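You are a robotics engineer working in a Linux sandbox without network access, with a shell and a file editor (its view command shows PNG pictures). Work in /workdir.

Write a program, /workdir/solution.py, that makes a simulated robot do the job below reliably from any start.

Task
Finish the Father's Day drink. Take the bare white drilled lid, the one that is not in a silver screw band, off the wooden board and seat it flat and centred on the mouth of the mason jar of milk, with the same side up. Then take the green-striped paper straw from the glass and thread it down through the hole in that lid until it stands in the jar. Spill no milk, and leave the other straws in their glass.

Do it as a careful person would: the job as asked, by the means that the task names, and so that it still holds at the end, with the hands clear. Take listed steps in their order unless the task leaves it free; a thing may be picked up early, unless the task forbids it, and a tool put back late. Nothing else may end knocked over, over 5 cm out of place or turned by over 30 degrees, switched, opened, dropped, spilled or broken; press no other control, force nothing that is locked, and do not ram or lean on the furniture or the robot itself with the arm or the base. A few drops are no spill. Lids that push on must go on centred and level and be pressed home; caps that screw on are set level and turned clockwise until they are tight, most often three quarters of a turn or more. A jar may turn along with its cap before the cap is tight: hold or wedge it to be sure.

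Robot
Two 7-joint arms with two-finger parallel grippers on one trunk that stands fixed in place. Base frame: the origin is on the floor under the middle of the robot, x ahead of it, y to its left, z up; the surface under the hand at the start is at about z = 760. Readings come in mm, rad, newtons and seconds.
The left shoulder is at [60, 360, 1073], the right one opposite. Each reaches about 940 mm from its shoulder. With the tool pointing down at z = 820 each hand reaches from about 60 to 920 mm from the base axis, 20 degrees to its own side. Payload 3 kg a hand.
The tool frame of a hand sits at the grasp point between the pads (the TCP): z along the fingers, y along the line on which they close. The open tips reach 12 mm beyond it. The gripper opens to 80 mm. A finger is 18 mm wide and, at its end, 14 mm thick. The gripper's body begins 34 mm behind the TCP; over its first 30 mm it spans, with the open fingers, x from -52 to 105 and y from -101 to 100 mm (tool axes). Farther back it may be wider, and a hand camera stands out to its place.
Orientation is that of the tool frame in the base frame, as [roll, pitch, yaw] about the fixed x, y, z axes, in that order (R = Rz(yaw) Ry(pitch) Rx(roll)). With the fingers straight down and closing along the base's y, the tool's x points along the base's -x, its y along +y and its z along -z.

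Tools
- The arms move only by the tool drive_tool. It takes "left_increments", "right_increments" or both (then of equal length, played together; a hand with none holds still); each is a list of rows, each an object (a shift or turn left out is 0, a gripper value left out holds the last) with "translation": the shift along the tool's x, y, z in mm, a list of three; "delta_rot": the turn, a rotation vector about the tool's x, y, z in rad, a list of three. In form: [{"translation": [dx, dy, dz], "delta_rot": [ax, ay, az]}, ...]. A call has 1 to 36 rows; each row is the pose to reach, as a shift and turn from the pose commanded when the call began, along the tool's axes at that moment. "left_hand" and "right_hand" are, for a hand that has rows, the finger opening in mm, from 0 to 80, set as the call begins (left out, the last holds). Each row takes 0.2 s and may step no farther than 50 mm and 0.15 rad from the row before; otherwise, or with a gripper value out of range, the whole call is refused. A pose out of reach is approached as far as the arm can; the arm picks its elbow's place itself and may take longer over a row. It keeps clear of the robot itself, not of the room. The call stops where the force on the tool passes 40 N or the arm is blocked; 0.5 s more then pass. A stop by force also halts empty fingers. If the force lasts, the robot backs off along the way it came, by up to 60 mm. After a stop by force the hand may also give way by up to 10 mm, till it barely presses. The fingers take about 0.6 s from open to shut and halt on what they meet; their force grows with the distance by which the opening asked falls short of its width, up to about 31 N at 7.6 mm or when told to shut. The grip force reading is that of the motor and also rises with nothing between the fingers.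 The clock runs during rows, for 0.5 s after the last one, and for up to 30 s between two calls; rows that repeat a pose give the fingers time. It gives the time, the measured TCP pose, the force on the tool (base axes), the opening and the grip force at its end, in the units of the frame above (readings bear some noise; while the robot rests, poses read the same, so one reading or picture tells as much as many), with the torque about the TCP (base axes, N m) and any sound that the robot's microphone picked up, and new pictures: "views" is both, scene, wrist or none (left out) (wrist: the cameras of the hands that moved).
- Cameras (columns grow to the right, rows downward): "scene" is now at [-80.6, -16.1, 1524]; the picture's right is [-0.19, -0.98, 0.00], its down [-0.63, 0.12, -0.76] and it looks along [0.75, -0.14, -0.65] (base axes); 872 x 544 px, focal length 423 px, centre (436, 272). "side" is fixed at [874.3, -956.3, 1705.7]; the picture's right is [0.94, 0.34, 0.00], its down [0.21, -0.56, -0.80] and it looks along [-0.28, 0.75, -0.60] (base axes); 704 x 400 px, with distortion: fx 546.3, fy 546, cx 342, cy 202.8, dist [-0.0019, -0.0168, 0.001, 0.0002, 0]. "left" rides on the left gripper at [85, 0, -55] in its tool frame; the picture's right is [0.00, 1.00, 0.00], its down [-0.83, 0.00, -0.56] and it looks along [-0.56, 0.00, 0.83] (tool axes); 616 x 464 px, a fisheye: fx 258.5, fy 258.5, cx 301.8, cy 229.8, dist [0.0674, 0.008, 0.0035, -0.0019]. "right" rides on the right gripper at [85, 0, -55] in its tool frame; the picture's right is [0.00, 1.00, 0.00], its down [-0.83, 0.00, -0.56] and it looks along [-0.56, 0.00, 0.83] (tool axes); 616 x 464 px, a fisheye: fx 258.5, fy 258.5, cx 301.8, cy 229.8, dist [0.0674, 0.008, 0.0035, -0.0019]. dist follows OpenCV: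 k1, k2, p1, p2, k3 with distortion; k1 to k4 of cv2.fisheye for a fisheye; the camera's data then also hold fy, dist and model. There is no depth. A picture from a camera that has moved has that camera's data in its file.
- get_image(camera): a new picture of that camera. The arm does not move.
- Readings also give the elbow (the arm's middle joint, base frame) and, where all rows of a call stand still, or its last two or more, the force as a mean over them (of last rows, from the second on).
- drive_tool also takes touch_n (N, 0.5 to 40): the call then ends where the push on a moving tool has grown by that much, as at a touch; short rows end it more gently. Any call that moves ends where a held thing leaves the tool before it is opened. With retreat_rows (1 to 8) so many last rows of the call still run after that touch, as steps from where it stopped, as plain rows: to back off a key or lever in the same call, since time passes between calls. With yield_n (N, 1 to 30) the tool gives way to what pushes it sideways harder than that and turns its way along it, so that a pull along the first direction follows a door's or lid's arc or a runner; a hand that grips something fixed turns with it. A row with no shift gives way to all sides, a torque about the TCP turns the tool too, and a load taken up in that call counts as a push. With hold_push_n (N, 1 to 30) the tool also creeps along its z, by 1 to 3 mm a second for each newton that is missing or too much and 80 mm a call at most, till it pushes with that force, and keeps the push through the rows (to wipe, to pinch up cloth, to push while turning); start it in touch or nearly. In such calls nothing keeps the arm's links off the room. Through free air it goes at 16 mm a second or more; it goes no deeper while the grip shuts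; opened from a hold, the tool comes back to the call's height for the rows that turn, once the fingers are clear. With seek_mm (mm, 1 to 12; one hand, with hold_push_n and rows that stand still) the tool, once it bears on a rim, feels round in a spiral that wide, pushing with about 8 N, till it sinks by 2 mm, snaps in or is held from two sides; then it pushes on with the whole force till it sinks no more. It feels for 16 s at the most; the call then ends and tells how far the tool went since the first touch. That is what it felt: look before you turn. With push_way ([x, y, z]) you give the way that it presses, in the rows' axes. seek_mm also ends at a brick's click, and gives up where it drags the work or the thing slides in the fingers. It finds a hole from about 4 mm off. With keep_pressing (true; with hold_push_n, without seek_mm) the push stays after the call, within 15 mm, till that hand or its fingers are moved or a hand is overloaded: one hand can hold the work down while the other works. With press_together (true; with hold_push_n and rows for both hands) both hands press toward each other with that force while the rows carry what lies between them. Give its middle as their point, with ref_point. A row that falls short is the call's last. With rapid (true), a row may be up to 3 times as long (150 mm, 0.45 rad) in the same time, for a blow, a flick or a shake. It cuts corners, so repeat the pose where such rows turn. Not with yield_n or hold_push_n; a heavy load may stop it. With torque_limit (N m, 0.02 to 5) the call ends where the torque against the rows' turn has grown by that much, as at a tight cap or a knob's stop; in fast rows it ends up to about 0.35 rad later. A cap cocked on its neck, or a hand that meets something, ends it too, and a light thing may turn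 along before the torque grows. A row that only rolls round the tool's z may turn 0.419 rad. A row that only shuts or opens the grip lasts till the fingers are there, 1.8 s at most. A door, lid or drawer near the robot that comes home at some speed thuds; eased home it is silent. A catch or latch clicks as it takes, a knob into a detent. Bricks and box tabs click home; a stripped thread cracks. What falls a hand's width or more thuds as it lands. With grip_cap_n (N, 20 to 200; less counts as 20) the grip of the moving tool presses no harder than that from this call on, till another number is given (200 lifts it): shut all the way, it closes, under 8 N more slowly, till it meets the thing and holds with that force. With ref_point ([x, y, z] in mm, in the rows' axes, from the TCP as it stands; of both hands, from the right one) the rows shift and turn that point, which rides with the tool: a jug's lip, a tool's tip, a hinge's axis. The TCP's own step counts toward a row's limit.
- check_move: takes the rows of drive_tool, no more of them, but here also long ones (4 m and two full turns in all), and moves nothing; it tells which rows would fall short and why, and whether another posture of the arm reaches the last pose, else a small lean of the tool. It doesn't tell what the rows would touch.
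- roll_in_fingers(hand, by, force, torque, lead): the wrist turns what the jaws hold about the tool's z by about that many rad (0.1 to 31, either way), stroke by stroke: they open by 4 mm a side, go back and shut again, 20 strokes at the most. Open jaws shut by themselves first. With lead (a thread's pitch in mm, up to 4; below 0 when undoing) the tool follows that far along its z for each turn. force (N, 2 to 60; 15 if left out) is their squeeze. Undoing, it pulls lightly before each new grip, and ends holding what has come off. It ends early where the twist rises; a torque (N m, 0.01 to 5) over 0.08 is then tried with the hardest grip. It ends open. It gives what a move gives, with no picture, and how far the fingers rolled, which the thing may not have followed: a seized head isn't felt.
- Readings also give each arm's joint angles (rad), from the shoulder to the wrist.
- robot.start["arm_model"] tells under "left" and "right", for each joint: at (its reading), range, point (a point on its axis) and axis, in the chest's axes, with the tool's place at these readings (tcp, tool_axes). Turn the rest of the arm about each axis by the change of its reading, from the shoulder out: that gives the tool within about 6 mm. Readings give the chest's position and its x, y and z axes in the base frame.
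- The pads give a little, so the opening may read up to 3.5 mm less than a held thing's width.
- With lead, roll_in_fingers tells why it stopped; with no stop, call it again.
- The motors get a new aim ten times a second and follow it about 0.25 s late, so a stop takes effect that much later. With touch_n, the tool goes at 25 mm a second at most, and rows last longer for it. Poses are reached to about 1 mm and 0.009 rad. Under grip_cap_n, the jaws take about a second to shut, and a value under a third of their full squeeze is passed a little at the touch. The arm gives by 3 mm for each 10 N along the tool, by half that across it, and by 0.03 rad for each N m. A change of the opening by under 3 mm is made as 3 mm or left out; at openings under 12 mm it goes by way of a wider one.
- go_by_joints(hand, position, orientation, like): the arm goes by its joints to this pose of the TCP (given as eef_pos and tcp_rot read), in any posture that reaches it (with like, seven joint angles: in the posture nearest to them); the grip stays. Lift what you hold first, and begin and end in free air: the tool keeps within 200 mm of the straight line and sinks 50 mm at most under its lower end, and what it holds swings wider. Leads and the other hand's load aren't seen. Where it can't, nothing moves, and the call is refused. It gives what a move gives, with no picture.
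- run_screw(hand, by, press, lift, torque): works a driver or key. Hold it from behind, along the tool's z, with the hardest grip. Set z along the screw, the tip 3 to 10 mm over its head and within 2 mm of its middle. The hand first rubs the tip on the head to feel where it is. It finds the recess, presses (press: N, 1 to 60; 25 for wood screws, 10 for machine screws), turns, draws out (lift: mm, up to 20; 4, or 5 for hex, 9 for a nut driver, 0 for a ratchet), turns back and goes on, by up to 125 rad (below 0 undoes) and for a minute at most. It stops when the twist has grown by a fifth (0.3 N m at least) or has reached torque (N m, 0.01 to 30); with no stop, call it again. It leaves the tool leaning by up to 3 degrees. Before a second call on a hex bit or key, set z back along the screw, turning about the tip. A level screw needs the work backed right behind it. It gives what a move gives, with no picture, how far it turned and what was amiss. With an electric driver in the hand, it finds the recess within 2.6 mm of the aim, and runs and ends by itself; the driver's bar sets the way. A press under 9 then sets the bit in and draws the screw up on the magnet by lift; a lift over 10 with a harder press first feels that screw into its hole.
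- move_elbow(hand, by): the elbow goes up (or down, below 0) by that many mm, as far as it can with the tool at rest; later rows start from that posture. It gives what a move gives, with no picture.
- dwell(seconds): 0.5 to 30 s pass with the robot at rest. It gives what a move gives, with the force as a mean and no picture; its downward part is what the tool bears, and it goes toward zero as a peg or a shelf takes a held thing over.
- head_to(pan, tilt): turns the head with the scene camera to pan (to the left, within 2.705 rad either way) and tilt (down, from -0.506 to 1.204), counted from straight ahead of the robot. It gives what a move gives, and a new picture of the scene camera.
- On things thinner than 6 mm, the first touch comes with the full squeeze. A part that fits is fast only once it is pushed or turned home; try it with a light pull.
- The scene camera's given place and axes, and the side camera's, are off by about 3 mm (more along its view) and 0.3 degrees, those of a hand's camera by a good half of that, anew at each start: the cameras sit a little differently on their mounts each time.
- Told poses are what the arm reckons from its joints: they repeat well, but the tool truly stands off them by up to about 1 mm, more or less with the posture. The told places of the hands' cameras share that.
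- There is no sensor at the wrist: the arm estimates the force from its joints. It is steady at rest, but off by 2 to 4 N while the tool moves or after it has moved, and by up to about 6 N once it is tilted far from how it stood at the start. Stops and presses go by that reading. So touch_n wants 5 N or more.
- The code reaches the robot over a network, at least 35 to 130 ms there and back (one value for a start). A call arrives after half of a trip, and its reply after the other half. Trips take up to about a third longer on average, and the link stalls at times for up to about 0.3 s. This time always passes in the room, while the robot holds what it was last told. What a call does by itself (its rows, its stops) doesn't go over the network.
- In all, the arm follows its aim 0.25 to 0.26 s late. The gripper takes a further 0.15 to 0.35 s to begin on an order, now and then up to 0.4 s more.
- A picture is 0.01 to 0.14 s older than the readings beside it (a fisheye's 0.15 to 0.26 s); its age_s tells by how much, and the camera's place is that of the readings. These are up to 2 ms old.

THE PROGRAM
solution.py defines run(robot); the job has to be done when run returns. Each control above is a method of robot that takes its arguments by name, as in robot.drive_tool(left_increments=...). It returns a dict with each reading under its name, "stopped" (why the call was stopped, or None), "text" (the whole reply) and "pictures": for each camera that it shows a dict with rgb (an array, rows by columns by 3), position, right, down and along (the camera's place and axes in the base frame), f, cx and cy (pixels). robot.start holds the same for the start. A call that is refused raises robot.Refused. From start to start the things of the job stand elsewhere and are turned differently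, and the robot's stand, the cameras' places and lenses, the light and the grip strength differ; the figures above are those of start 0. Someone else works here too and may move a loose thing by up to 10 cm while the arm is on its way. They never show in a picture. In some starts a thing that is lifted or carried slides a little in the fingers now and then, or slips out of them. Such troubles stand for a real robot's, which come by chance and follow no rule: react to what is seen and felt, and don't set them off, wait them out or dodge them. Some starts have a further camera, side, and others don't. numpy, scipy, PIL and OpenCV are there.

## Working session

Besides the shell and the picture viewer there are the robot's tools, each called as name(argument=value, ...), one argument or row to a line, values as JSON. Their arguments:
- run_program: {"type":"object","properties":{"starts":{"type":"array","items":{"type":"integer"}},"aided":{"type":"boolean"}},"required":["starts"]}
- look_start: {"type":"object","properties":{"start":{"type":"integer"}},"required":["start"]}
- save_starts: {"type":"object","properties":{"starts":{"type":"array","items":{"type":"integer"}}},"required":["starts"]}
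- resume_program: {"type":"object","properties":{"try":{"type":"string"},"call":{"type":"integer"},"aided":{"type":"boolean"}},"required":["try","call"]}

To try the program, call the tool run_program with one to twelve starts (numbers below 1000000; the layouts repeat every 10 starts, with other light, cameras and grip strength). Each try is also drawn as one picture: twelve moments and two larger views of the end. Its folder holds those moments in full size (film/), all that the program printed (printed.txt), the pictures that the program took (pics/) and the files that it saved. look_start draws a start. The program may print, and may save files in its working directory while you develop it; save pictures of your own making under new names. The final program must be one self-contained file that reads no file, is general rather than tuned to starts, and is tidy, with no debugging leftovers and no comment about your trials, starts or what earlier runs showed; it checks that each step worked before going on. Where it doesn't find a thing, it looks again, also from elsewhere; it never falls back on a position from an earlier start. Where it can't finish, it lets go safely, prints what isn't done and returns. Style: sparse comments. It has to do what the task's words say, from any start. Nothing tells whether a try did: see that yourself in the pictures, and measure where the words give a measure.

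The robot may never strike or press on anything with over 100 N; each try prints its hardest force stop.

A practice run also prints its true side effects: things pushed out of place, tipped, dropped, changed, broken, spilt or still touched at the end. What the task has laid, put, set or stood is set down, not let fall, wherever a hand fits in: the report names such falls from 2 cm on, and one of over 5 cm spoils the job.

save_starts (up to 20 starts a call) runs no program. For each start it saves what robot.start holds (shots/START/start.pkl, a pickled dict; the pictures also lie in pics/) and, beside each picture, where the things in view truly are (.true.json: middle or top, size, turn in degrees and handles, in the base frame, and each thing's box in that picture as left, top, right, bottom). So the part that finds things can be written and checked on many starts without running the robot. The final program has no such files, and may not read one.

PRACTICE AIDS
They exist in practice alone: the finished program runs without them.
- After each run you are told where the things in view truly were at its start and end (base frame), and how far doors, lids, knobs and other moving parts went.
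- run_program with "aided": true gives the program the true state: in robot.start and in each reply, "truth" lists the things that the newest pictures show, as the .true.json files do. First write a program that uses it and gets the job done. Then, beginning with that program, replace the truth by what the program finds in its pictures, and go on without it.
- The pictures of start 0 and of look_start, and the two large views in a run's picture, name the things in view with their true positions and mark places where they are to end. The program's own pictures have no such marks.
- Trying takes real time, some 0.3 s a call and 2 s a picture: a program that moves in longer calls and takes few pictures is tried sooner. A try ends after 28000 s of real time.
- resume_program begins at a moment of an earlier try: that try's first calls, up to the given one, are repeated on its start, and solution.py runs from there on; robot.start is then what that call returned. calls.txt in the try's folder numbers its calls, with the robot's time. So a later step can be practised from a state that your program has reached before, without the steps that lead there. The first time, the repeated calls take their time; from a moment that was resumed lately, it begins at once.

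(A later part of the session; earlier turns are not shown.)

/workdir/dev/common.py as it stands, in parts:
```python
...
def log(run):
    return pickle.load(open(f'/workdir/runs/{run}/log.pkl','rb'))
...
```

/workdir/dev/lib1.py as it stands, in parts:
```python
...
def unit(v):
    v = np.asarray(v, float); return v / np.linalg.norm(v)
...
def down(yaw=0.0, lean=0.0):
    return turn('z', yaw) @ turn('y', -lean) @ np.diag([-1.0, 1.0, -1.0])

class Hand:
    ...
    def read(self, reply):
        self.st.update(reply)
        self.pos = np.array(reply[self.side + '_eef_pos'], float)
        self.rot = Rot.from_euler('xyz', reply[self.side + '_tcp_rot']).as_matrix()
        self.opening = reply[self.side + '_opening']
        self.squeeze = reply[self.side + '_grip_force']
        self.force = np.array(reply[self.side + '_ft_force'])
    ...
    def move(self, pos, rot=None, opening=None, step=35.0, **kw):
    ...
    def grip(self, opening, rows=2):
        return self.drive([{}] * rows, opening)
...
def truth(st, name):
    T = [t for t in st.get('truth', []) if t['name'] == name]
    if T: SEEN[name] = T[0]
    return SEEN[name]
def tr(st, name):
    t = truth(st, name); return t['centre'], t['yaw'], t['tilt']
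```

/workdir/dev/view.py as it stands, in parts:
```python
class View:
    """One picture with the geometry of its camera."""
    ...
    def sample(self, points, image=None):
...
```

```bash
cd /workdir && python3 -c "
import sys; sys.path.insert(0,'dev')
from common import *
from scipy import ndimage
exec(open('dev/view.py').read())
M=log('017_start28'); e=M[0]
for t in e['truth']:
    if t['name'] in ('pine backing board','drilled jar lid','mason jar','screw band'): print(t)
v=View(e['pic'])
X,Y=np.meshgrid(np.arange(780,400,-0.5),np.arange(540,30,-0.5),indexing='ij')
im=np.uint8(np.clip(v.sample(np.stack([X,Y,0*X+793],-1),e['pic']['rgb'].astype(float)),0,255)).copy()
cv2.rectangle(im,(int((540-495)*2),int((780-725)*2)),(int((540-85)*2),int((780-457)*2)),(255,0,0),1)
Image.fromarray(im).save('/tmp/a.png')
"
cat > dev/e12.py <<'EOF'
def run(robot):
    st = {}
    H = Hand(robot, 'left', st); LID = 'drilled jar lid'
    B = truth(st, 'pine backing board')['centre']
    corner = np.array([B[0] - 134, B[1] - 205, 0.0]); diag = unit([1, 1, 0])
    home = np.array([B[0] - 30, B[1] - 50, 0])
    Q = down(np.pi / 4)
    def inhand():
        u = truth(st, LID)
        return tuple(int(v) for v in np.round(H.rot.T @ (np.array(u['centre']) - H.pos))) + (u['tilt'],)
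    H.move([H.pos[0], H.pos[1], 815], step=4)
    for trial in range(2):
        lid = truth(st, LID)['centre']
        H.move([lid[0], lid[1], 815], Q, step=10)
        H.move([lid[0], lid[1], 806.5], step=4)
        H.grip(62, 4)
        H.move([lid[0], lid[1], 807.5], step=4)
        H.move(corner + 18 * diag + [0, 0, 807.5], step=25); print('dragged', H.opening, H.squeeze, inhand())
        H.grip(80, 2); print('open', inhand(), tr(st, LID))
        H.move(corner + 18 * diag + [0, 0, 790], step=4, touch_n=6); print('down', H.pos, inhand())
        H.grip(62, 4); print('regrip', H.opening, H.squeeze, H.force, inhand())
        H.move(corner + 18 * diag + [0, 0, 815], step=10)
        out = [inhand()]
        for k in range(24):
            H.move(home + [0, 60 * (k % 2), 812], step=10 if k else 30)
            out.append(inhand())
            if H.squeeze < 5: out.append('LOST'); break
        print(out)
        if H.squeeze > 5: H.move(home + [0, 0, 807.5], step=4)
        H.grip(80, 3)
        H.move([H.pos[0], H.pos[1], 818], step=4)
    jar = np.array(truth(st, 'mason jar')['centre'], float)
    H.move([H.pos[0], H.pos[1], 950])
    H.move([jar[0], jar[1], 950], down(-0.5))
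    for op in (80, 76, 72, 69, 66, 63, 58, 52):
        H.move([jar[0], jar[1], 900], opening=op)
        H.move([jar[0], jar[1], 870], step=2, touch_n=5); print('jar', op, H.opening, H.pos, tr(st, 'mason jar'))
        H.move([jar[0], jar[1], 900])
EOF
cat dev/lib1.py dev/e12.py > solution.py
```

```text
{'name': 'drilled jar lid', 'centre': [550.0, 220.0, 795.0], 'size': [68.0, 68.0, 4.0], 'yaw': -90.0, 'tilt': 0, 'foot_top_z': [793.0, 797.0]}
{'name': 'mason jar', 'centre': [456.0, -59.0, 821.0], 'size': [76.0, 76.0, 122.0], 'yaw': -114.0, 'tilt': 0, 'foot_top_z': [760.0, 882.0]}
{'name': 'pine backing board', 'centre': [591.0, 290.0, 776.0], 'size': [410.0, 268.0, 33.0], 'yaw': -90.0, 'tilt': 0, 'foot_top_z': [760.0, 793.0]}
{'name': 'screw band', 'centre': [653.0, 133.0, 801.0], 'size': [72.0, 72.0, 16.0], 'yaw': -15.0, 'tilt': 180, 'foot_top_z': [793.0, 808.0]}
```

View /tmp/a.png

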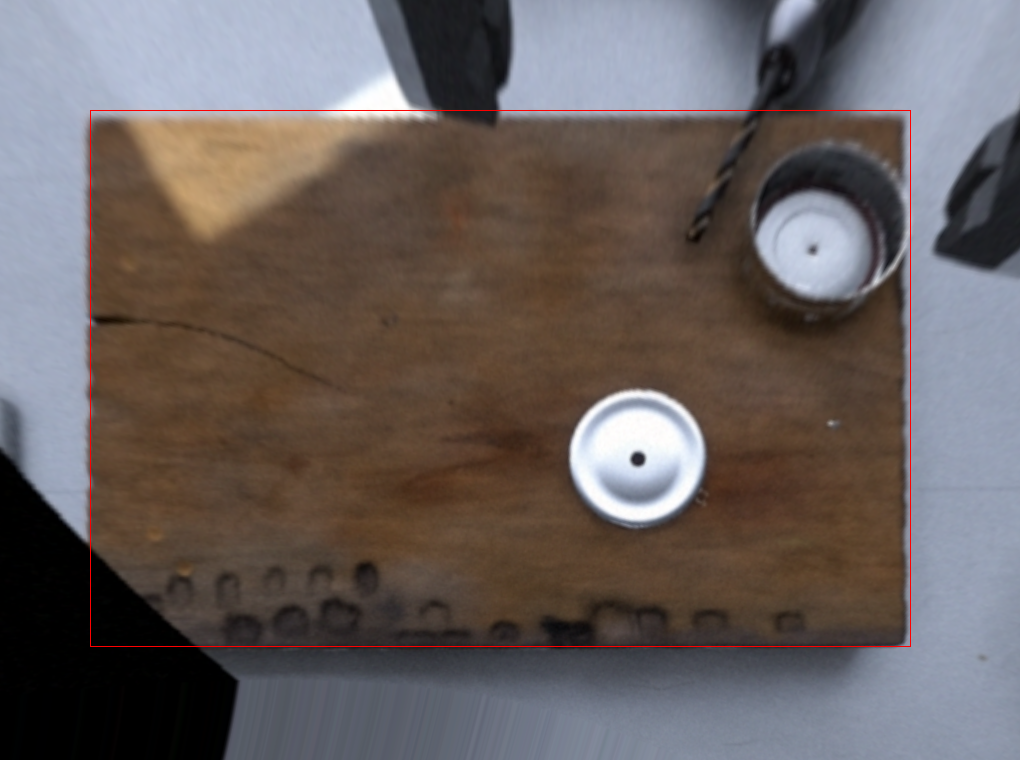

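resume_program(
  try="017_start28",
  call=8,
  aided=true,
)

```text
start 28: the program ran to its end; ended at 116 s after 60 calls; force stops 0; side effects: none; picture: runs/021_start28/film.png
truly, at the start (base frame, mm): drilled jar lid middle [550.0, 220.0, 795.0], turned -90.0 degrees; mason jar middle [456.0, -59.0, 821.0], turned -114.0 degrees; paper straw middle [852.0, -176.0, 858.0], turned -156.0 degrees; bottle cap middle [510.0, -380.0, 977.0], turned -105.0 degrees; original almond milk bottle middle [510.0, -380.0, 871.0], turned -105.0 degrees; screw band middle [653.0, 133.0, 801.0], turned -15.0 degrees; pilot-holed jar lid middle [653.0, 133.0, 796.0], turned -15.0 degrees; pine backing board middle [591.0, 290.0, 776.0], turned -90.0 degrees; paper straw middle [853.0, -144.0, 859.0], turned 110.0 degrees; centre punch middle [666.0, -298.0, 765.0], turned -15.0 degrees
truly, at the end (base frame, mm): drilled jar lid middle [485.0, 120.0, 795.0], turned -90.0 degrees; mason jar middle [456.0, -59.0, 821.0], turned -114.0 degrees; paper straw middle [852.0, -176.0, 858.0], turned -156.0 degrees; bottle cap middle [510.0, -380.0, 977.0], turned -105.0 degrees; clippers handle middle [663.0, -150.0, 765.0], turned to 20.0 degrees (shut 0.0, open 20.0); wood shaving middle [527.0, 185.0, 794.0], turned -171.0 degrees; screw band middle [653.0, 133.0, 801.0], turned -15.0 degrees; pilot-holed jar lid middle [653.0, 133.0, 796.0], turned -15.0 degrees; wire clippers middle [699.0, -162.0, 765.0], turned 70.0 degrees; original almond milk bottle middle [510.0, -380.0, 871.0], turned -105.0 degrees; centre punch middle [666.0, -298.0, 765.0], turned -15.0 degrees; drill chuck middle [753.0, 144.0, 796.0], turned to -0.0 degrees (shut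 0.0, open 360.0); pine backing board middle [591.0, 290.0, 776.0], turned -90.0 degrees; drill speed switch middle [815.0, 80.0, 794.0], slid to 0.0 (shut 0.0, open 9.0); paper straw middle [853.0, -144.0, 859.0], turned 110.0 degrees; straw glass middle [870.0, -160.0, 813.0], turned -90.0 degrees
truly, parts that move: drill chuck turns from 0 (shut) to 360 (open) degrees: -0 at the start, -0 to -0 on the way, -0 at the end; drill trigger slides from 0 (shut) to 7 (open) mm: -0 at the start, -0 to -0 on the way, -0 at the end; drill speed switch slides from 0 (shut) to 9 (open) mm: 0 at the start, 0 to 0 on the way, 0 at the end; drill direction switch slides from -4 (shut) to 4 (open) mm: 4 at the start, 4 to 4 on the way, 4 at the end; clippers handle turns from 0 (shut) to 20 (open) degrees: 20 at the start, 20 to 20 on the way, 20 at the end; kitchen scale tare button slides from 0 (shut) to 2 (open) mm: -0 at the start, -0 to -0 on the way, -0 at the end
dragged 64.6 16.0 (1, -1, 12, 0)
open (0, 0, 13, 0) ([469.0, 98.0, 795.0], -90.0, 0)
down [470.   98.3 790.3] (1, 0, -5, 0)
regrip 65.3 16.9 [0.7 1.7 0.5] (1, -1, -5, 1)
  off left [561. 300. 812.] by 0.4 0.004 [-0.5  0.  -1.9] stopped in row 7 (left hand): the held thing left the tool; th
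[(2, -1, -5, 1), (1, 0, -5, 0), (1, 0, -4, 0), (1, 0, -5, 0), (1, 0, -5, 0), (1, -1, -5, 0), (1, 0, -5, 0), (1, -1, -5, 0), (1, -1, -5, 0), (1, 0, -5, 0), (1, 0, 17, 0), 'LOST']
dragged 64.6 16.5 (0, -1, 11, 0)
open (0, -1, 12, 0) ([470.0, 97.0, 795.0], -90.0, 0)
down [469.7  97.5 789.8] (0, -1, -5, 0)
regrip 65.3 16.1 [0.3 0.4 0.6] (0, 0, -5, 0)
  off left [561. 240. 812.] by 68.8 0.003 [-1.9  1.   0. ] stopped in row 4 (left hand): the held thing left the tool; th
[(0, 0, -5, 0), (72, -16, 18, 0), 'LOST']
jar 80 80.0 [456.1 -58.8 869.5] ([456.0, -59.0, 821.0], -114.0, 0)
jar 76 76.0 [456.2 -58.7 869.5] ([456.0, -59.0, 821.0], -114.0, 0)
jar 72 72.0 [455.9 -58.8 870. ] ([456.0, -59.0, 821.0], -114.0, 0)
jar 69 69.0 [455.7 -59.  869.9] ([456.0, -59.0, 821.0], -114.0, 0)
jar 66 66.1 [455.7 -59.2 870.5] ([456.0, -59.0, 821.0], -114.0, 0)
jar 63 63.0 [456.2 -59.2 893.9] ([456.0, -59.0, 821.0], -114.0, 0)
jar 58 58.0 [456.2 -59.1 894. ] ([456.0, -59.0, 821.0], -114.0, 0)
jar 52 52.0 [456.  -59.1 893.8] ([456.0, -59.0, 821.0], -114.0, 0)
```

```bash
cd /workdir && cat > dev/e13.py <<'EOF'
def run(robot):
    st = {}
    H = Hand(robot, 'left', st); LID = 'drilled jar lid'
    lid = np.array(truth(st, LID)['centre'], float)
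    corner = np.array([lid[0] - 93, lid[1] - 135, 0.0]); diag = unit([1, 1, 0])
    home = np.array([lid[0], lid[1], 0])
    Q = down(np.pi / 4)
    def inhand():
        u = truth(st, LID)
        return tuple(int(v) for v in np.round(H.rot.T @ (np.array(u['centre']) - H.pos))) + (u['tilt'], int((u['yaw'] + 180) % 360 - 180))
    for trial in range(2):
        lid = truth(st, LID)['centre']
        if lid[2] < 790: break
        H.move([lid[0], lid[1], 830], Q, opening=80)
        H.move([lid[0], lid[1], 806.5], step=6)
        H.grip(62, 4)
        H.move([lid[0], lid[1], 807.5], step=4)
        H.move(corner + 18 * diag + [0, 0, 807.5], step=25)
        if H.squeeze < 5: print('lost in drag'); continue
        H.grip(80, 2)
        H.move(corner + 18 * diag + [0, 0, 790], step=6)
        H.grip(50, 4); t0 = st['t']
        out = [(H.squeeze,), inhand()]; last = inhand()
        H.move(corner + 18 * diag + [0, 0, 830], step=10)
        for k in range(10):
            H.move(home + [0, 100 * (k % 2), 830 + 40 * (k % 3 == 2)], step=25)
            now = inhand()
            if np.abs(np.subtract(now, last)).max() > 1: out.append((round(st['t'] - t0), now)); last = now
            if H.squeeze < 5: out.append('LOST'); break
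        print(out, round(st['t'] - t0))
        if H.squeeze > 5: H.move(home + [0, 0, 807.5], step=8)
        H.grip(80, 3)
        H.move([H.pos[0], H.pos[1], 830], step=10)
EOF
cat dev/lib1.py dev/e13.py > solution.py
```

```text
(no output)
```

run_program(
  starts=[22,23,24,25,26,27,29],
  aided=true,
)

```text
start 22: the program ran to its end; ended at 35 s after 24 calls; force stops 0; side effects: shaving was pushed out of place; picture: runs/022_start22/film.png
truly, at the start (base frame, mm): drilled jar lid middle [550.0, 220.0, 795.0], turned -90.0 degrees; mason jar middle [466.0, -124.0, 821.0], turned 103.0 degrees; paper straw middle [852.0, -176.0, 858.0], turned -156.0 degrees; bottle cap middle [510.0, -380.0, 977.0], turned -105.0 degrees; original almond milk bottle middle [510.0, -380.0, 871.0], turned -105.0 degrees; centre punch middle [666.0, -298.0, 765.0], turned -15.0 degrees; screw band middle [653.0, 133.0, 801.0], turned -15.0 degrees; clippers handle middle [663.0, -150.0, 765.0], turned to 20.0 degrees (shut 0.0, open 20.0); pilot-holed jar lid middle [653.0, 133.0, 796.0], turned -15.0 degrees; wire clippers middle [699.0, -161.0, 765.0], turned 70.0 degrees; drill chuck middle [753.0, 144.0, 796.0], turned to -0.0 degrees (shut 0.0, open 360.0); pine backing board middle [591.0, 290.0, 776.0], turned -90.0 degrees; kitchen scale tare button middle [664.0, -520.0, 779.0], slid to -0.0 (shut 0.0, open 2.0); drill trigger middle [842.0, 156.0, 795.0], slid to -0.0 (shut 0.0, open 7.0); drill speed switch middle [815.0, 81.0, 794.0], slid to 0.0 (shut 0.0, open 9.0)
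truly, at the end (base frame, mm): drilled jar lid middle [580.0, 229.0, 795.0], turned -70.0 degrees; mason jar middle [466.0, -124.0, 821.0], turned 103.0 degrees; paper straw middle [852.0, -176.0, 858.0], turned -156.0 degrees; pine backing board middle [592.0, 290.0, 776.0], turned -90.0 degrees; screw band middle [654.0, 133.0, 801.0], turned -15.0 degrees; pilot-holed jar lid middle [654.0, 133.0, 796.0], turned -15.0 degrees; bottle cap middle [510.0, -380.0, 977.0], turned -105.0 degrees; drill chuck middle [753.0, 144.0, 796.0], turned to -0.0 degrees (shut 0.0, open 360.0); original almond milk bottle middle [510.0, -380.0, 871.0], turned -105.0 degrees; drill trigger middle [842.0, 156.0, 795.0], slid to -0.0 (shut 0.0, open 7.0); drill speed switch middle [814.0, 81.0, 794.0], slid to 0.0 (shut 0.0, open 9.0); drill direction switch middle [849.0, 131.0, 798.0], slid to 4.0 (shut -4.0, open 4.0); cordless drill middle [868.0, 155.0, 794.0], turned 153.0 degrees; chalk marker middle [532.0, 581.0, 768.0], turned -86.0 degrees; marker cap middle [582.0, 585.0, 768.0], turned -86.0 degrees; battery pack middle [916.0, 238.0, 794.0], turned 153.0 degrees
truly, parts that move: clippers handle turns from 0 (shut) to 20 (open) degrees: 20 at the start, 20 to 20 on the way, 20 at the end; drill chuck turns from 0 (shut) to 360 (open) degrees: -0 at the start, -0 to -0 on the way, -0 at the end; kitchen scale tare button slides from 0 (shut) to 2 (open) mm: -0 at the start, -0 to -0 on the way, -0 at the end; drill trigger slides from 0 (shut) to 7 (open) mm: -0 at the start, -0 to -0 on the way, -0 at the end; drill speed switch slides from 0 (shut) to 9 (open) mm: 0 at the start, 0 to 0 on the way, 0 at the end; drill direction switch slides from -4 (shut) to 4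 (open) mm: 4 at the start, 4 to 4 on the way, 4 at the end
  off left [470.  98. 830.] by 15.9 0.002 [-0.3  0.8 -1.4] stopped in row 3 (left hand): the held thing left the tool; th
  off left [550. 220. 830.] by 132.3 0.002 [-0.8  1.  -0.8] stopped in row 1 (left hand): the held thing left the tool; th
[(20.4,), (0, 0, -5, 0, -90), (2, (6, -1, -7, 7, -91)), 'LOST'] 2
  off left [550. 220. 830.] by 0.4 0.003 [-0.3  1.1 -1. ] stopped in row 7 (left hand): the held thing left the tool; th
[(3.1,), (-12, -6, -14, 22, -78), (4, (-22, -15, 13, 48, -76)), 'LOST'] 4

start 23: the program ran to its end; ended at 37 s after 24 calls; force stops 0; side effects: shaving was pushed out of place; picture: runs/022_start23/film.png
truly, at the start (base frame, mm): drilled jar lid middle [600.0, 170.0, 795.0], turned -90.0 degrees; mason jar middle [515.0, -103.0, 821.0], turned 158.0 degrees; paper straw middle [902.0, -226.0, 858.0], turned -156.0 degrees; bottle cap middle [560.0, -430.0, 977.0], turned -105.0 degrees; original almond milk bottle middle [560.0, -430.0, 871.0], turned -105.0 degrees; screw band middle [703.0, 83.0, 801.0], turned -15.0 degrees; pilot-holed jar lid middle [703.0, 83.0, 796.0], turned -15.0 degrees; pine backing board middle [641.0, 240.0, 776.0], turned -90.0 degrees; drill chuck middle [803.0, 94.0, 796.0], turned to -0.0 degrees (shut 0.0, open 360.0)
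truly, at the end (base frame, mm): drilled jar lid middle [477.0, 22.0, 762.0], turned -108.0 degrees; mason jar middle [515.0, -103.0, 821.0], turned 158.0 degrees; paper straw middle [902.0, -226.0, 858.0], turned -156.0 degrees; pine backing board middle [642.0, 240.0, 776.0], turned -90.0 degrees; screw band middle [704.0, 83.0, 801.0], turned -15.0 degrees; pilot-holed jar lid middle [704.0, 83.0, 796.0], turned -15.0 degrees; drill chuck middle [803.0, 94.0, 796.0], turned to -0.0 degrees (shut 0.0, open 360.0); bottle cap middle [560.0, -430.0, 977.0], turned -105.0 degrees; drill trigger middle [892.0, 106.0, 795.0], slid to -0.0 (shut 0.0, open 7.0); drill speed switch middle [865.0, 31.0, 794.0], slid to 0.0 (shut 0.0, open 9.0); drill direction switch middle [899.0, 81.0, 798.0], slid to 4.0 (shut -4.0, open 4.0); cordless drill middle [918.0, 105.0, 794.0], turned 153.0 degrees; chalk marker middle [582.0, 531.0, 768.0], turned -86.0 degrees; marker cap middle [632.0, 535.0, 768.0], turned -86.0 degrees; battery pack middle [966.0, 188.0, 794.0], turned 153.0 degrees; original almond milk bottle middle [560.0, -430.0, 871.0], turned -105.0 degrees
truly, parts that move: drill chuck turns from 0 (shut) to 360 (open) degrees: -0 at the start, -0 to -0 on the way, -0 at the end; drill trigger slides from 0 (shut) to 7 (open) mm: -0 at the start, -0 to -0 on the way, -0 at the end; drill speed switch slides from 0 (shut) to 9 (open) mm: 0 at the start, 0 to 0 on the way, 0 at the end; drill direction switch slides from -4 (shut) to 4 (open) mm: 4 at the start, 4 to 4 on the way, 4 at the end; clippers handle turns from 0 (shut) to 20 (open) degrees: 20 at the start, 20 to 20 on the way, 20 at the end
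  off left [520.  48. 830.] by 0.5 0.005 [-2.3  1.1 -0.2] stopped in row 5 (left hand): the held thing left the tool; th
[(35.6,), (0, -1, -4, 0, -90), (3, (143, -33, 35, 0, -91)), 'LOST'] 3
[(0.9,), (4, -8, -9, 24, -93), (4, (191, -18, 68, 0, -108)), 'LOST'] 4

start 24: the program ran to its end; ended at 40 s after 25 calls; force stops 0; side effects: shaving was pushed out of place; picture: runs/022_start24/film.png
truly, at the start (base frame, mm): drilled jar lid middle [550.0, 220.0, 795.0], turned -90.0 degrees; mason jar middle [525.0, -175.0, 821.0], turned -49.0 degrees; paper straw middle [852.0, -176.0, 858.0], turned -156.0 degrees; bottle cap middle [510.0, -380.0, 977.0], turned -105.0 degrees; original almond milk bottle middle [510.0, -380.0, 871.0], turned -105.0 degrees; screw band middle [653.0, 133.0, 801.0], turned -15.0 degrees; pilot-holed jar lid middle [653.0, 133.0, 796.0], turned -15.0 degrees; drill chuck middle [753.0, 144.0, 796.0], turned to -0.0 degrees (shut 0.0, open 360.0); drill speed switch middle [815.0, 81.0, 794.0], slid to 0.0 (shut 0.0, open 9.0); drill trigger middle [842.0, 156.0, 795.0], slid to -0.0 (shut 0.0, open 7.0); centre punch middle [666.0, -298.0, 765.0], turned -15.0 degrees; cordless drill middle [868.0, 155.0, 794.0], turned 153.0 degrees; pine backing board middle [591.0, 290.0, 776.0], turned -90.0 degrees; clippers handle middle [663.0, -150.0, 765.0], turned to 20.0 degrees (shut 0.0, open 20.0); wire clippers middle [699.0, -161.0, 765.0], turned 70.0 degrees; paper straw middle [853.0, -143.0, 859.0], turned 110.0 degrees
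truly, at the end (base frame, mm): drilled jar lid middle [552.0, 323.0, 795.0], turned -58.0 degrees; mason jar middle [525.0, -175.0, 821.0], turned -49.0 degrees; paper straw middle [852.0, -176.0, 858.0], turned -156.0 degrees; pine backing board middle [592.0, 290.0, 776.0], turned -90.0 degrees; bottle cap middle [510.0, -380.0, 977.0], turned -105.0 degrees; screw band middle [654.0, 133.0, 801.0], turned -15.0 degrees; pilot-holed jar lid middle [654.0, 133.0, 796.0], turned -15.0 degrees; chalk marker middle [532.0, 581.0, 768.0], turned -86.0 degrees; drill chuck middle [753.0, 144.0, 796.0], turned to -0.0 degrees (shut 0.0, open 360.0); marker cap middle [582.0, 585.0, 768.0], turned -86.0 degrees; original almond milk bottle middle [510.0, -380.0, 871.0], turned -105.0 degrees; drill trigger middle [842.0, 155.0, 795.0], slid to -0.0 (shut 0.0, open 7.0); oval chalkboard sticker middle [614.0, 651.0, 761.0], turned -94.0 degrees; tall chalkboard sticker middle [491.0, 660.0, 761.0], turned -94.0 degrees; drill speed switch middle [815.0, 81.0, 794.0], slid to 0.0 (shut 0.0, open 9.0); cordless drill middle [868.0, 155.0, 794.0], turned 153.0 degrees
truly, parts that move: drill chuck turns from 0 (shut) to 360 (open) degrees: -0 at the start, -0 to -0 on the way, -0 at the end; drill speed switch slides from 0 (shut) to 9 (open) mm: 0 at the start, 0 to 0 on the way, 0 at the end; drill trigger slides from 0 (shut) to 7 (open) mm: -0 at the start, -0 to -0 on the way, -0 at the end; clippers handle turns from 0 (shut) to 20 (open) degrees: 20 at the start, 20 to 20 on the way, 20 at the end
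[(3.1,), (-2, -8, -11, 15, -91), (4, (138, -20, 35, 0, -54)), 'LOST'] 4
  off left [550. 320. 830.] by 0.6 0.002 [ 0.2  0.3 -0.1] stopped in row 5 (left hand): the held thing left the tool; th
[(32.3,), (0, 0, -5, 0, -55), (5, (-4, 1, 35, 0, -58)), 'LOST'] 5

start 25: the program ran to its end; ended at 39 s after 24 calls; force stops 1, the hardest at 40 N; side effects: shaving was pushed out of place; picture: runs/022_start25/film.png
truly, at the start (base frame, mm): drilled jar lid middle [600.0, 170.0, 795.0], turned -90.0 degrees; mason jar middle [512.0, -81.0, 821.0], turned 7.0 degrees; paper straw middle [902.0, -226.0, 858.0], turned -156.0 degrees; bottle cap middle [560.0, -430.0, 977.0], turned -105.0 degrees; original almond milk bottle middle [560.0, -430.0, 871.0], turned -105.0 degrees; clippers handle middle [713.0, -200.0, 765.0], turned to 20.0 degrees (shut 0.0, open 20.0); centre punch middle [716.0, -348.0, 765.0], turned -15.0 degrees; wire clippers middle [749.0, -211.0, 765.0], turned 70.0 degrees; screw band middle [703.0, 83.0, 801.0], turned -15.0 degrees; pilot-holed jar lid middle [703.0, 83.0, 796.0], turned -15.0 degrees; pine backing board middle [641.0, 240.0, 776.0], turned -90.0 degrees; paper straw middle [903.0, -193.0, 859.0], turned 110.0 degrees; paper straw middle [937.0, -227.0, 859.0], turned -70.0 degrees; paper straw middle [938.0, -194.0, 858.0], turned 24.0 degrees
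truly, at the end (base frame, mm): drilled jar lid middle [598.0, 175.0, 795.0], turned -120.0 degrees; mason jar middle [512.0, -81.0, 821.0], turned 7.0 degrees; paper straw middle [902.0, -226.0, 858.0], turned -156.0 degrees; pine backing board middle [642.0, 241.0, 776.0], turned -90.0 degrees; screw band middle [704.0, 84.0, 801.0], turned -15.0 degrees; pilot-holed jar lid middle [704.0, 84.0, 796.0], turned -15.0 degrees; drill chuck middle [803.0, 94.0, 796.0], turned to -0.0 degrees (shut 0.0, open 360.0); bottle cap middle [560.0, -430.0, 977.0], turned -105.0 degrees; drill trigger middle [892.0, 106.0, 795.0], slid to -0.0 (shut 0.0, open 7.0); drill speed switch middle [864.0, 31.0, 794.0], slid to 0.0 (shut 0.0, open 9.0); drill direction switch middle [899.0, 81.0, 798.0], slid to 4.0 (shut -4.0, open 4.0); cordless drill middle [918.0, 105.0, 794.0], turned 153.0 degrees; original almond milk bottle middle [560.0, -430.0, 871.0], turned -105.0 degrees; chalk marker middle [582.0, 531.0, 768.0], turned -86.0 degrees; marker cap middle [632.0, 535.0, 768.0], turned -86.0 degrees; battery pack middle [967.0, 188.0, 794.0], turned 153.0 degrees
truly, parts that move: clippers handle turns from 0 (shut) to 20 (open) degrees: 20 at the start, 20 to 20 on the way, 20 at the end; drill chuck turns from 0 (shut) to 360 (open) degrees: -0 at the start, -0 to -0 on the way, -0 at the end; drill trigger slides from 0 (shut) to 7 (open) mm: -0 at the start, -0 to -0 on the way, -0 at the end; drill speed switch slides from 0 (shut) to 9 (open) mm: 0 at the start, 0 to 0 on the way, 0 at the end; drill direction switch slides from -4 (shut) to 4 (open) mm: 4 at the start, 4 to 4 on the way, 4 at the end
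[(0.1,), (-6, 5, -4, 4, -90), (4, (117, -26, 35, 0, -128)), 'LOST'] 4
[(4.6,), (-1, -1, -7, 3, -120), (4, (-2, 1, -6, 3, -120)), 'LOST'] 4

start 26: the program ran to its end; ended at 20 s after 12 calls; force stops 0; side effects: shaving was pushed out of place; picture: runs/022_start26/film.png
truly, at the start (base frame, mm): drilled jar lid middle [600.0, 220.0, 795.0], turned -90.0 degrees; mason jar middle [495.0, -94.0, 821.0], turned -82.0 degrees; paper straw middle [902.0, -176.0, 858.0], turned -156.0 degrees; bottle cap middle [560.0, -380.0, 977.0], turned -105.0 degrees; screw band middle [703.0, 133.0, 801.0], turned -15.0 degrees; pilot-holed jar lid middle [703.0, 133.0, 796.0], turned -15.0 degrees; pine backing board middle [641.0, 290.0, 776.0], turned -90.0 degrees; drill chuck middle [803.0, 144.0, 796.0], turned to -0.0 degrees (shut 0.0, open 360.0); original almond milk bottle middle [560.0, -380.0, 871.0], turned -105.0 degrees; drill speed switch middle [865.0, 80.0, 794.0], slid to 0.0 (shut 0.0, open 9.0); drill trigger middle [892.0, 155.0, 795.0], slid to -0.0 (shut 0.0, open 7.0); cordless drill middle [918.0, 155.0, 794.0], turned 153.0 degrees
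truly, at the end (base frame, mm): drilled jar lid middle [522.0, 50.0, 762.0], turned -98.0 degrees; mason jar middle [495.0, -94.0, 821.0], turned -82.0 degrees; paper straw middle [902.0, -176.0, 858.0], turned -156.0 degrees; pine backing board middle [641.0, 290.0, 776.0], turned -90.0 degrees; screw band middle [703.0, 133.0, 801.0], turned -15.0 degrees; pilot-holed jar lid middle [703.0, 133.0, 796.0], turned -15.0 degrees; drill chuck middle [803.0, 144.0, 796.0], turned to -0.0 degrees (shut 0.0, open 360.0); bottle cap middle [560.0, -380.0, 977.0], turned -105.0 degrees; drill trigger middle [892.0, 155.0, 795.0], slid to -0.0 (shut 0.0, open 7.0); drill speed switch middle [865.0, 80.0, 794.0], slid to 0.0 (shut 0.0, open 9.0); cordless drill middle [918.0, 155.0, 794.0], turned 153.0 degrees; chalk marker middle [582.0, 581.0, 768.0], turned -86.0 degrees; marker cap middle [633.0, 585.0, 768.0], turned -86.0 degrees; battery pack middle [966.0, 238.0, 794.0], turned 153.0 degrees; original almond milk bottle middle [560.0, -380.0, 871.0], turned -105.0 degrees; clippers handle middle [713.0, -150.0, 765.0], turned to 20.0 degrees (shut 0.0, open 20.0)
truly, parts that move: drill chuck turns from 0 (shut) to 360 (open) degrees: -0 at the start, -0 to -0 on the way, -0 at the end; drill speed switch slides from 0 (shut) to 9 (open) mm: 0 at the start, 0 to 0 on the way, 0 at the end; drill trigger slides from 0 (shut) to 7 (open) mm: -0 at the start, -0 to -0 on the way, -0 at the end; clippers handle turns from 0 (shut) to 20 (open) degrees: 20 at the start, 20 to 20 on the way, 20 at the end
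  off left [520.  98. 830.] by 0.2 0.003 [-0.8  1.   1. ] stopped in row 5 (left hand): the held thing left the tool; th
[(28.7,), (0, 0, -5, 0, -90), (4, (175, -66, 67, 0, -98)), 'LOST'] 4

start 27: the program ran to its end; ended at 49 s after 31 calls; force stops 0; side effects: shaving was pushed out of place; picture: runs/022_start27/film.png
truly, at the start (base frame, mm): drilled jar lid middle [600.0, 170.0, 795.0], turned -90.0 degrees; mason jar middle [480.0, -78.0, 821.0], turned 159.0 degrees; paper straw middle [902.0, -226.0, 858.0], turned -156.0 degrees; bottle cap middle [560.0, -430.0, 977.0], turned -105.0 degrees; original almond milk bottle middle [560.0, -430.0, 871.0], turned -105.0 degrees; pine backing board middle [641.0, 240.0, 776.0], turned -90.0 degrees; screw band middle [703.0, 83.0, 801.0], turned -15.0 degrees; pilot-holed jar lid middle [703.0, 83.0, 796.0], turned -15.0 degrees; centre punch middle [716.0, -348.0, 765.0], turned -15.0 degrees; clippers handle middle [713.0, -200.0, 765.0], turned to 20.0 degrees (shut 0.0, open 20.0); wire clippers middle [749.0, -211.0, 765.0], turned 70.0 degrees; kitchen scale tare button middle [714.0, -570.0, 779.0], slid to -0.0 (shut 0.0, open 2.0); drill chuck middle [803.0, 94.0, 796.0], turned to -0.0 degrees (shut 0.0, open 360.0)
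truly, at the end (base frame, mm): drilled jar lid middle [519.0, 47.0, 795.0], turned -89.0 degrees; mason jar middle [480.0, -78.0, 821.0], turned 159.0 degrees; paper straw middle [902.0, -226.0, 858.0], turned -156.0 degrees; pine backing board middle [641.0, 240.0, 776.0], turned -90.0 degrees; screw band middle [703.0, 83.0, 801.0], turned -15.0 degrees; pilot-holed jar lid middle [703.0, 83.0, 796.0], turned -15.0 degrees; bottle cap middle [560.0, -430.0, 977.0], turned -105.0 degrees; drill chuck middle [803.0, 94.0, 796.0], turned to -0.0 degrees (shut 0.0, open 360.0); original almond milk bottle middle [560.0, -430.0, 871.0], turned -105.0 degrees; drill trigger middle [892.0, 106.0, 795.0], slid to -0.0 (shut 0.0, open 7.0); drill speed switch middle [865.0, 31.0, 794.0], slid to 0.0 (shut 0.0, open 9.0); cordless drill middle [918.0, 105.0, 794.0], turned 153.0 degrees; chalk marker middle [582.0, 531.0, 768.0], turned -86.0 degrees; marker cap middle [632.0, 535.0, 768.0], turned -86.0 degrees; battery pack middle [966.0, 188.0, 794.0], turned 153.0 degrees; clippers handle middle [713.0, -200.0, 765.0], turned to 20.0 degrees (shut 0.0, open 20.0)
truly, parts that move: clippers handle turns from 0 (shut) to 20 (open) degrees: 20 at the start, 20 to 20 on the way, 20 at the end; kitchen scale tare button slides from 0 (shut) to 2 (open) mm: -0 at the start, -0 to -0 on the way, -0 at the end; drill chuck turns from 0 (shut) to 360 (open) degrees: -0 at the start, -0 to -0 on the way, -0 at the end; drill trigger slides from 0 (shut) to 7 (open) mm: -0 at the start, -0 to -0 on the way, -0 at the end; drill speed switch slides from 0 (shut) to 9 (open) mm: 0 at the start, 0 to 0 on the way, 0 at the end
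  off left [600. 270. 830.] by 0.9 0.003 [-1.  -0.1 -1.3] stopped in row 5 (left hand): the held thing left the tool; th
[(37.4,), (0, 0, -5, 0, -90), (15, (12, -11, 36, 0, -90)), 'LOST'] 15
  off left [520.  48. 830.] by 0.4 0.003 [ 1.6 -2.2 -2.1] stopped in row 5 (left hand): the held thing left the tool; th
[(37.2,), (0, 0, -5, 0, -90), (3, (145, -30, 34, 0, -89)), 'LOST'] 3

start 29: the program ran to its end; ended at 21 s after 12 calls; force stops 0; side effects: none; picture: runs/022_start29/film.png
truly, at the start (base frame, mm): drilled jar lid middle [650.0, 170.0, 795.0], turned -90.0 degrees; mason jar middle [680.0, -78.0, 821.0], turned 109.0 degrees; paper straw middle [952.0, -226.0, 858.0], turned -156.0 degrees; bottle cap middle [610.0, -430.0, 977.0], turned -105.0 degrees; original almond milk bottle middle [610.0, -430.0, 871.0], turned -105.0 degrees; clippers handle middle [763.0, -200.0, 765.0], turned to 20.0 degrees (shut 0.0, open 20.0); centre punch middle [766.0, -348.0, 765.0], turned -15.0 degrees; wire clippers middle [799.0, -212.0, 765.0], turned 70.0 degrees; paper straw middle [953.0, -194.0, 859.0], turned 110.0 degrees; pine backing board middle [691.0, 240.0, 776.0], turned -90.0 degrees; paper straw middle [987.0, -227.0, 859.0], turned -70.0 degrees; paper straw middle [988.0, -194.0, 858.0], turned 24.0 degrees
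truly, at the end (base frame, mm): drilled jar lid middle [552.0, -3.0, 762.0], turned 39.0 degrees; mason jar middle [680.0, -78.0, 821.0], turned 109.0 degrees; paper straw middle [952.0, -226.0, 858.0], turned -156.0 degrees; pine backing board middle [693.0, 242.0, 776.0], turned -90.0 degrees; screw band middle [755.0, 85.0, 801.0], turned -15.0 degrees; pilot-holed jar lid middle [755.0, 85.0, 796.0], turned -15.0 degrees; bottle cap middle [610.0, -430.0, 977.0], turned -105.0 degrees; drill chuck middle [853.0, 94.0, 796.0], turned to -0.0 degrees (shut 0.0, open 360.0); drill trigger middle [942.0, 105.0, 795.0], slid to -0.0 (shut 0.0, open 7.0); drill speed switch middle [914.0, 31.0, 794.0], slid to 0.0 (shut 0.0, open 9.0); original almond milk bottle middle [610.0, -430.0, 871.0], turned -105.0 degrees; cordless drill middle [968.0, 105.0, 794.0], turned 153.0 degrees; chalk marker middle [632.0, 531.0, 768.0], turned -86.0 degrees; marker cap middle [682.0, 535.0, 768.0], turned -86.0 degrees; clippers handle middle [763.0, -200.0, 765.0], turned to 20.0 degrees (shut 0.0, open 20.0); battery pack middle [1017.0, 188.0, 794.0], turned 153.0 degrees
truly, parts that move: clippers handle turns from 0 (shut) to 20 (open) degrees: 20 at the start, 20 to 20 on the way, 20 at the end; drill chuck turns from 0 (shut) to 360 (open) degrees: -0 at the start, -0 to -0 on the way, -0 at the end; drill trigger slides from 0 (shut) to 7 (open) mm: -0 at the start, -0 to -0 on the way, -0 at the end; drill speed switch slides from 0 (shut) to 9 (open) mm: 0 at the start, 0 to 0 on the way, 0 at the end
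[(1.3,), (2, 6, -8, 16, -89), (4, (192, -53, 68, 180, 39)), 'LOST'] 4
```

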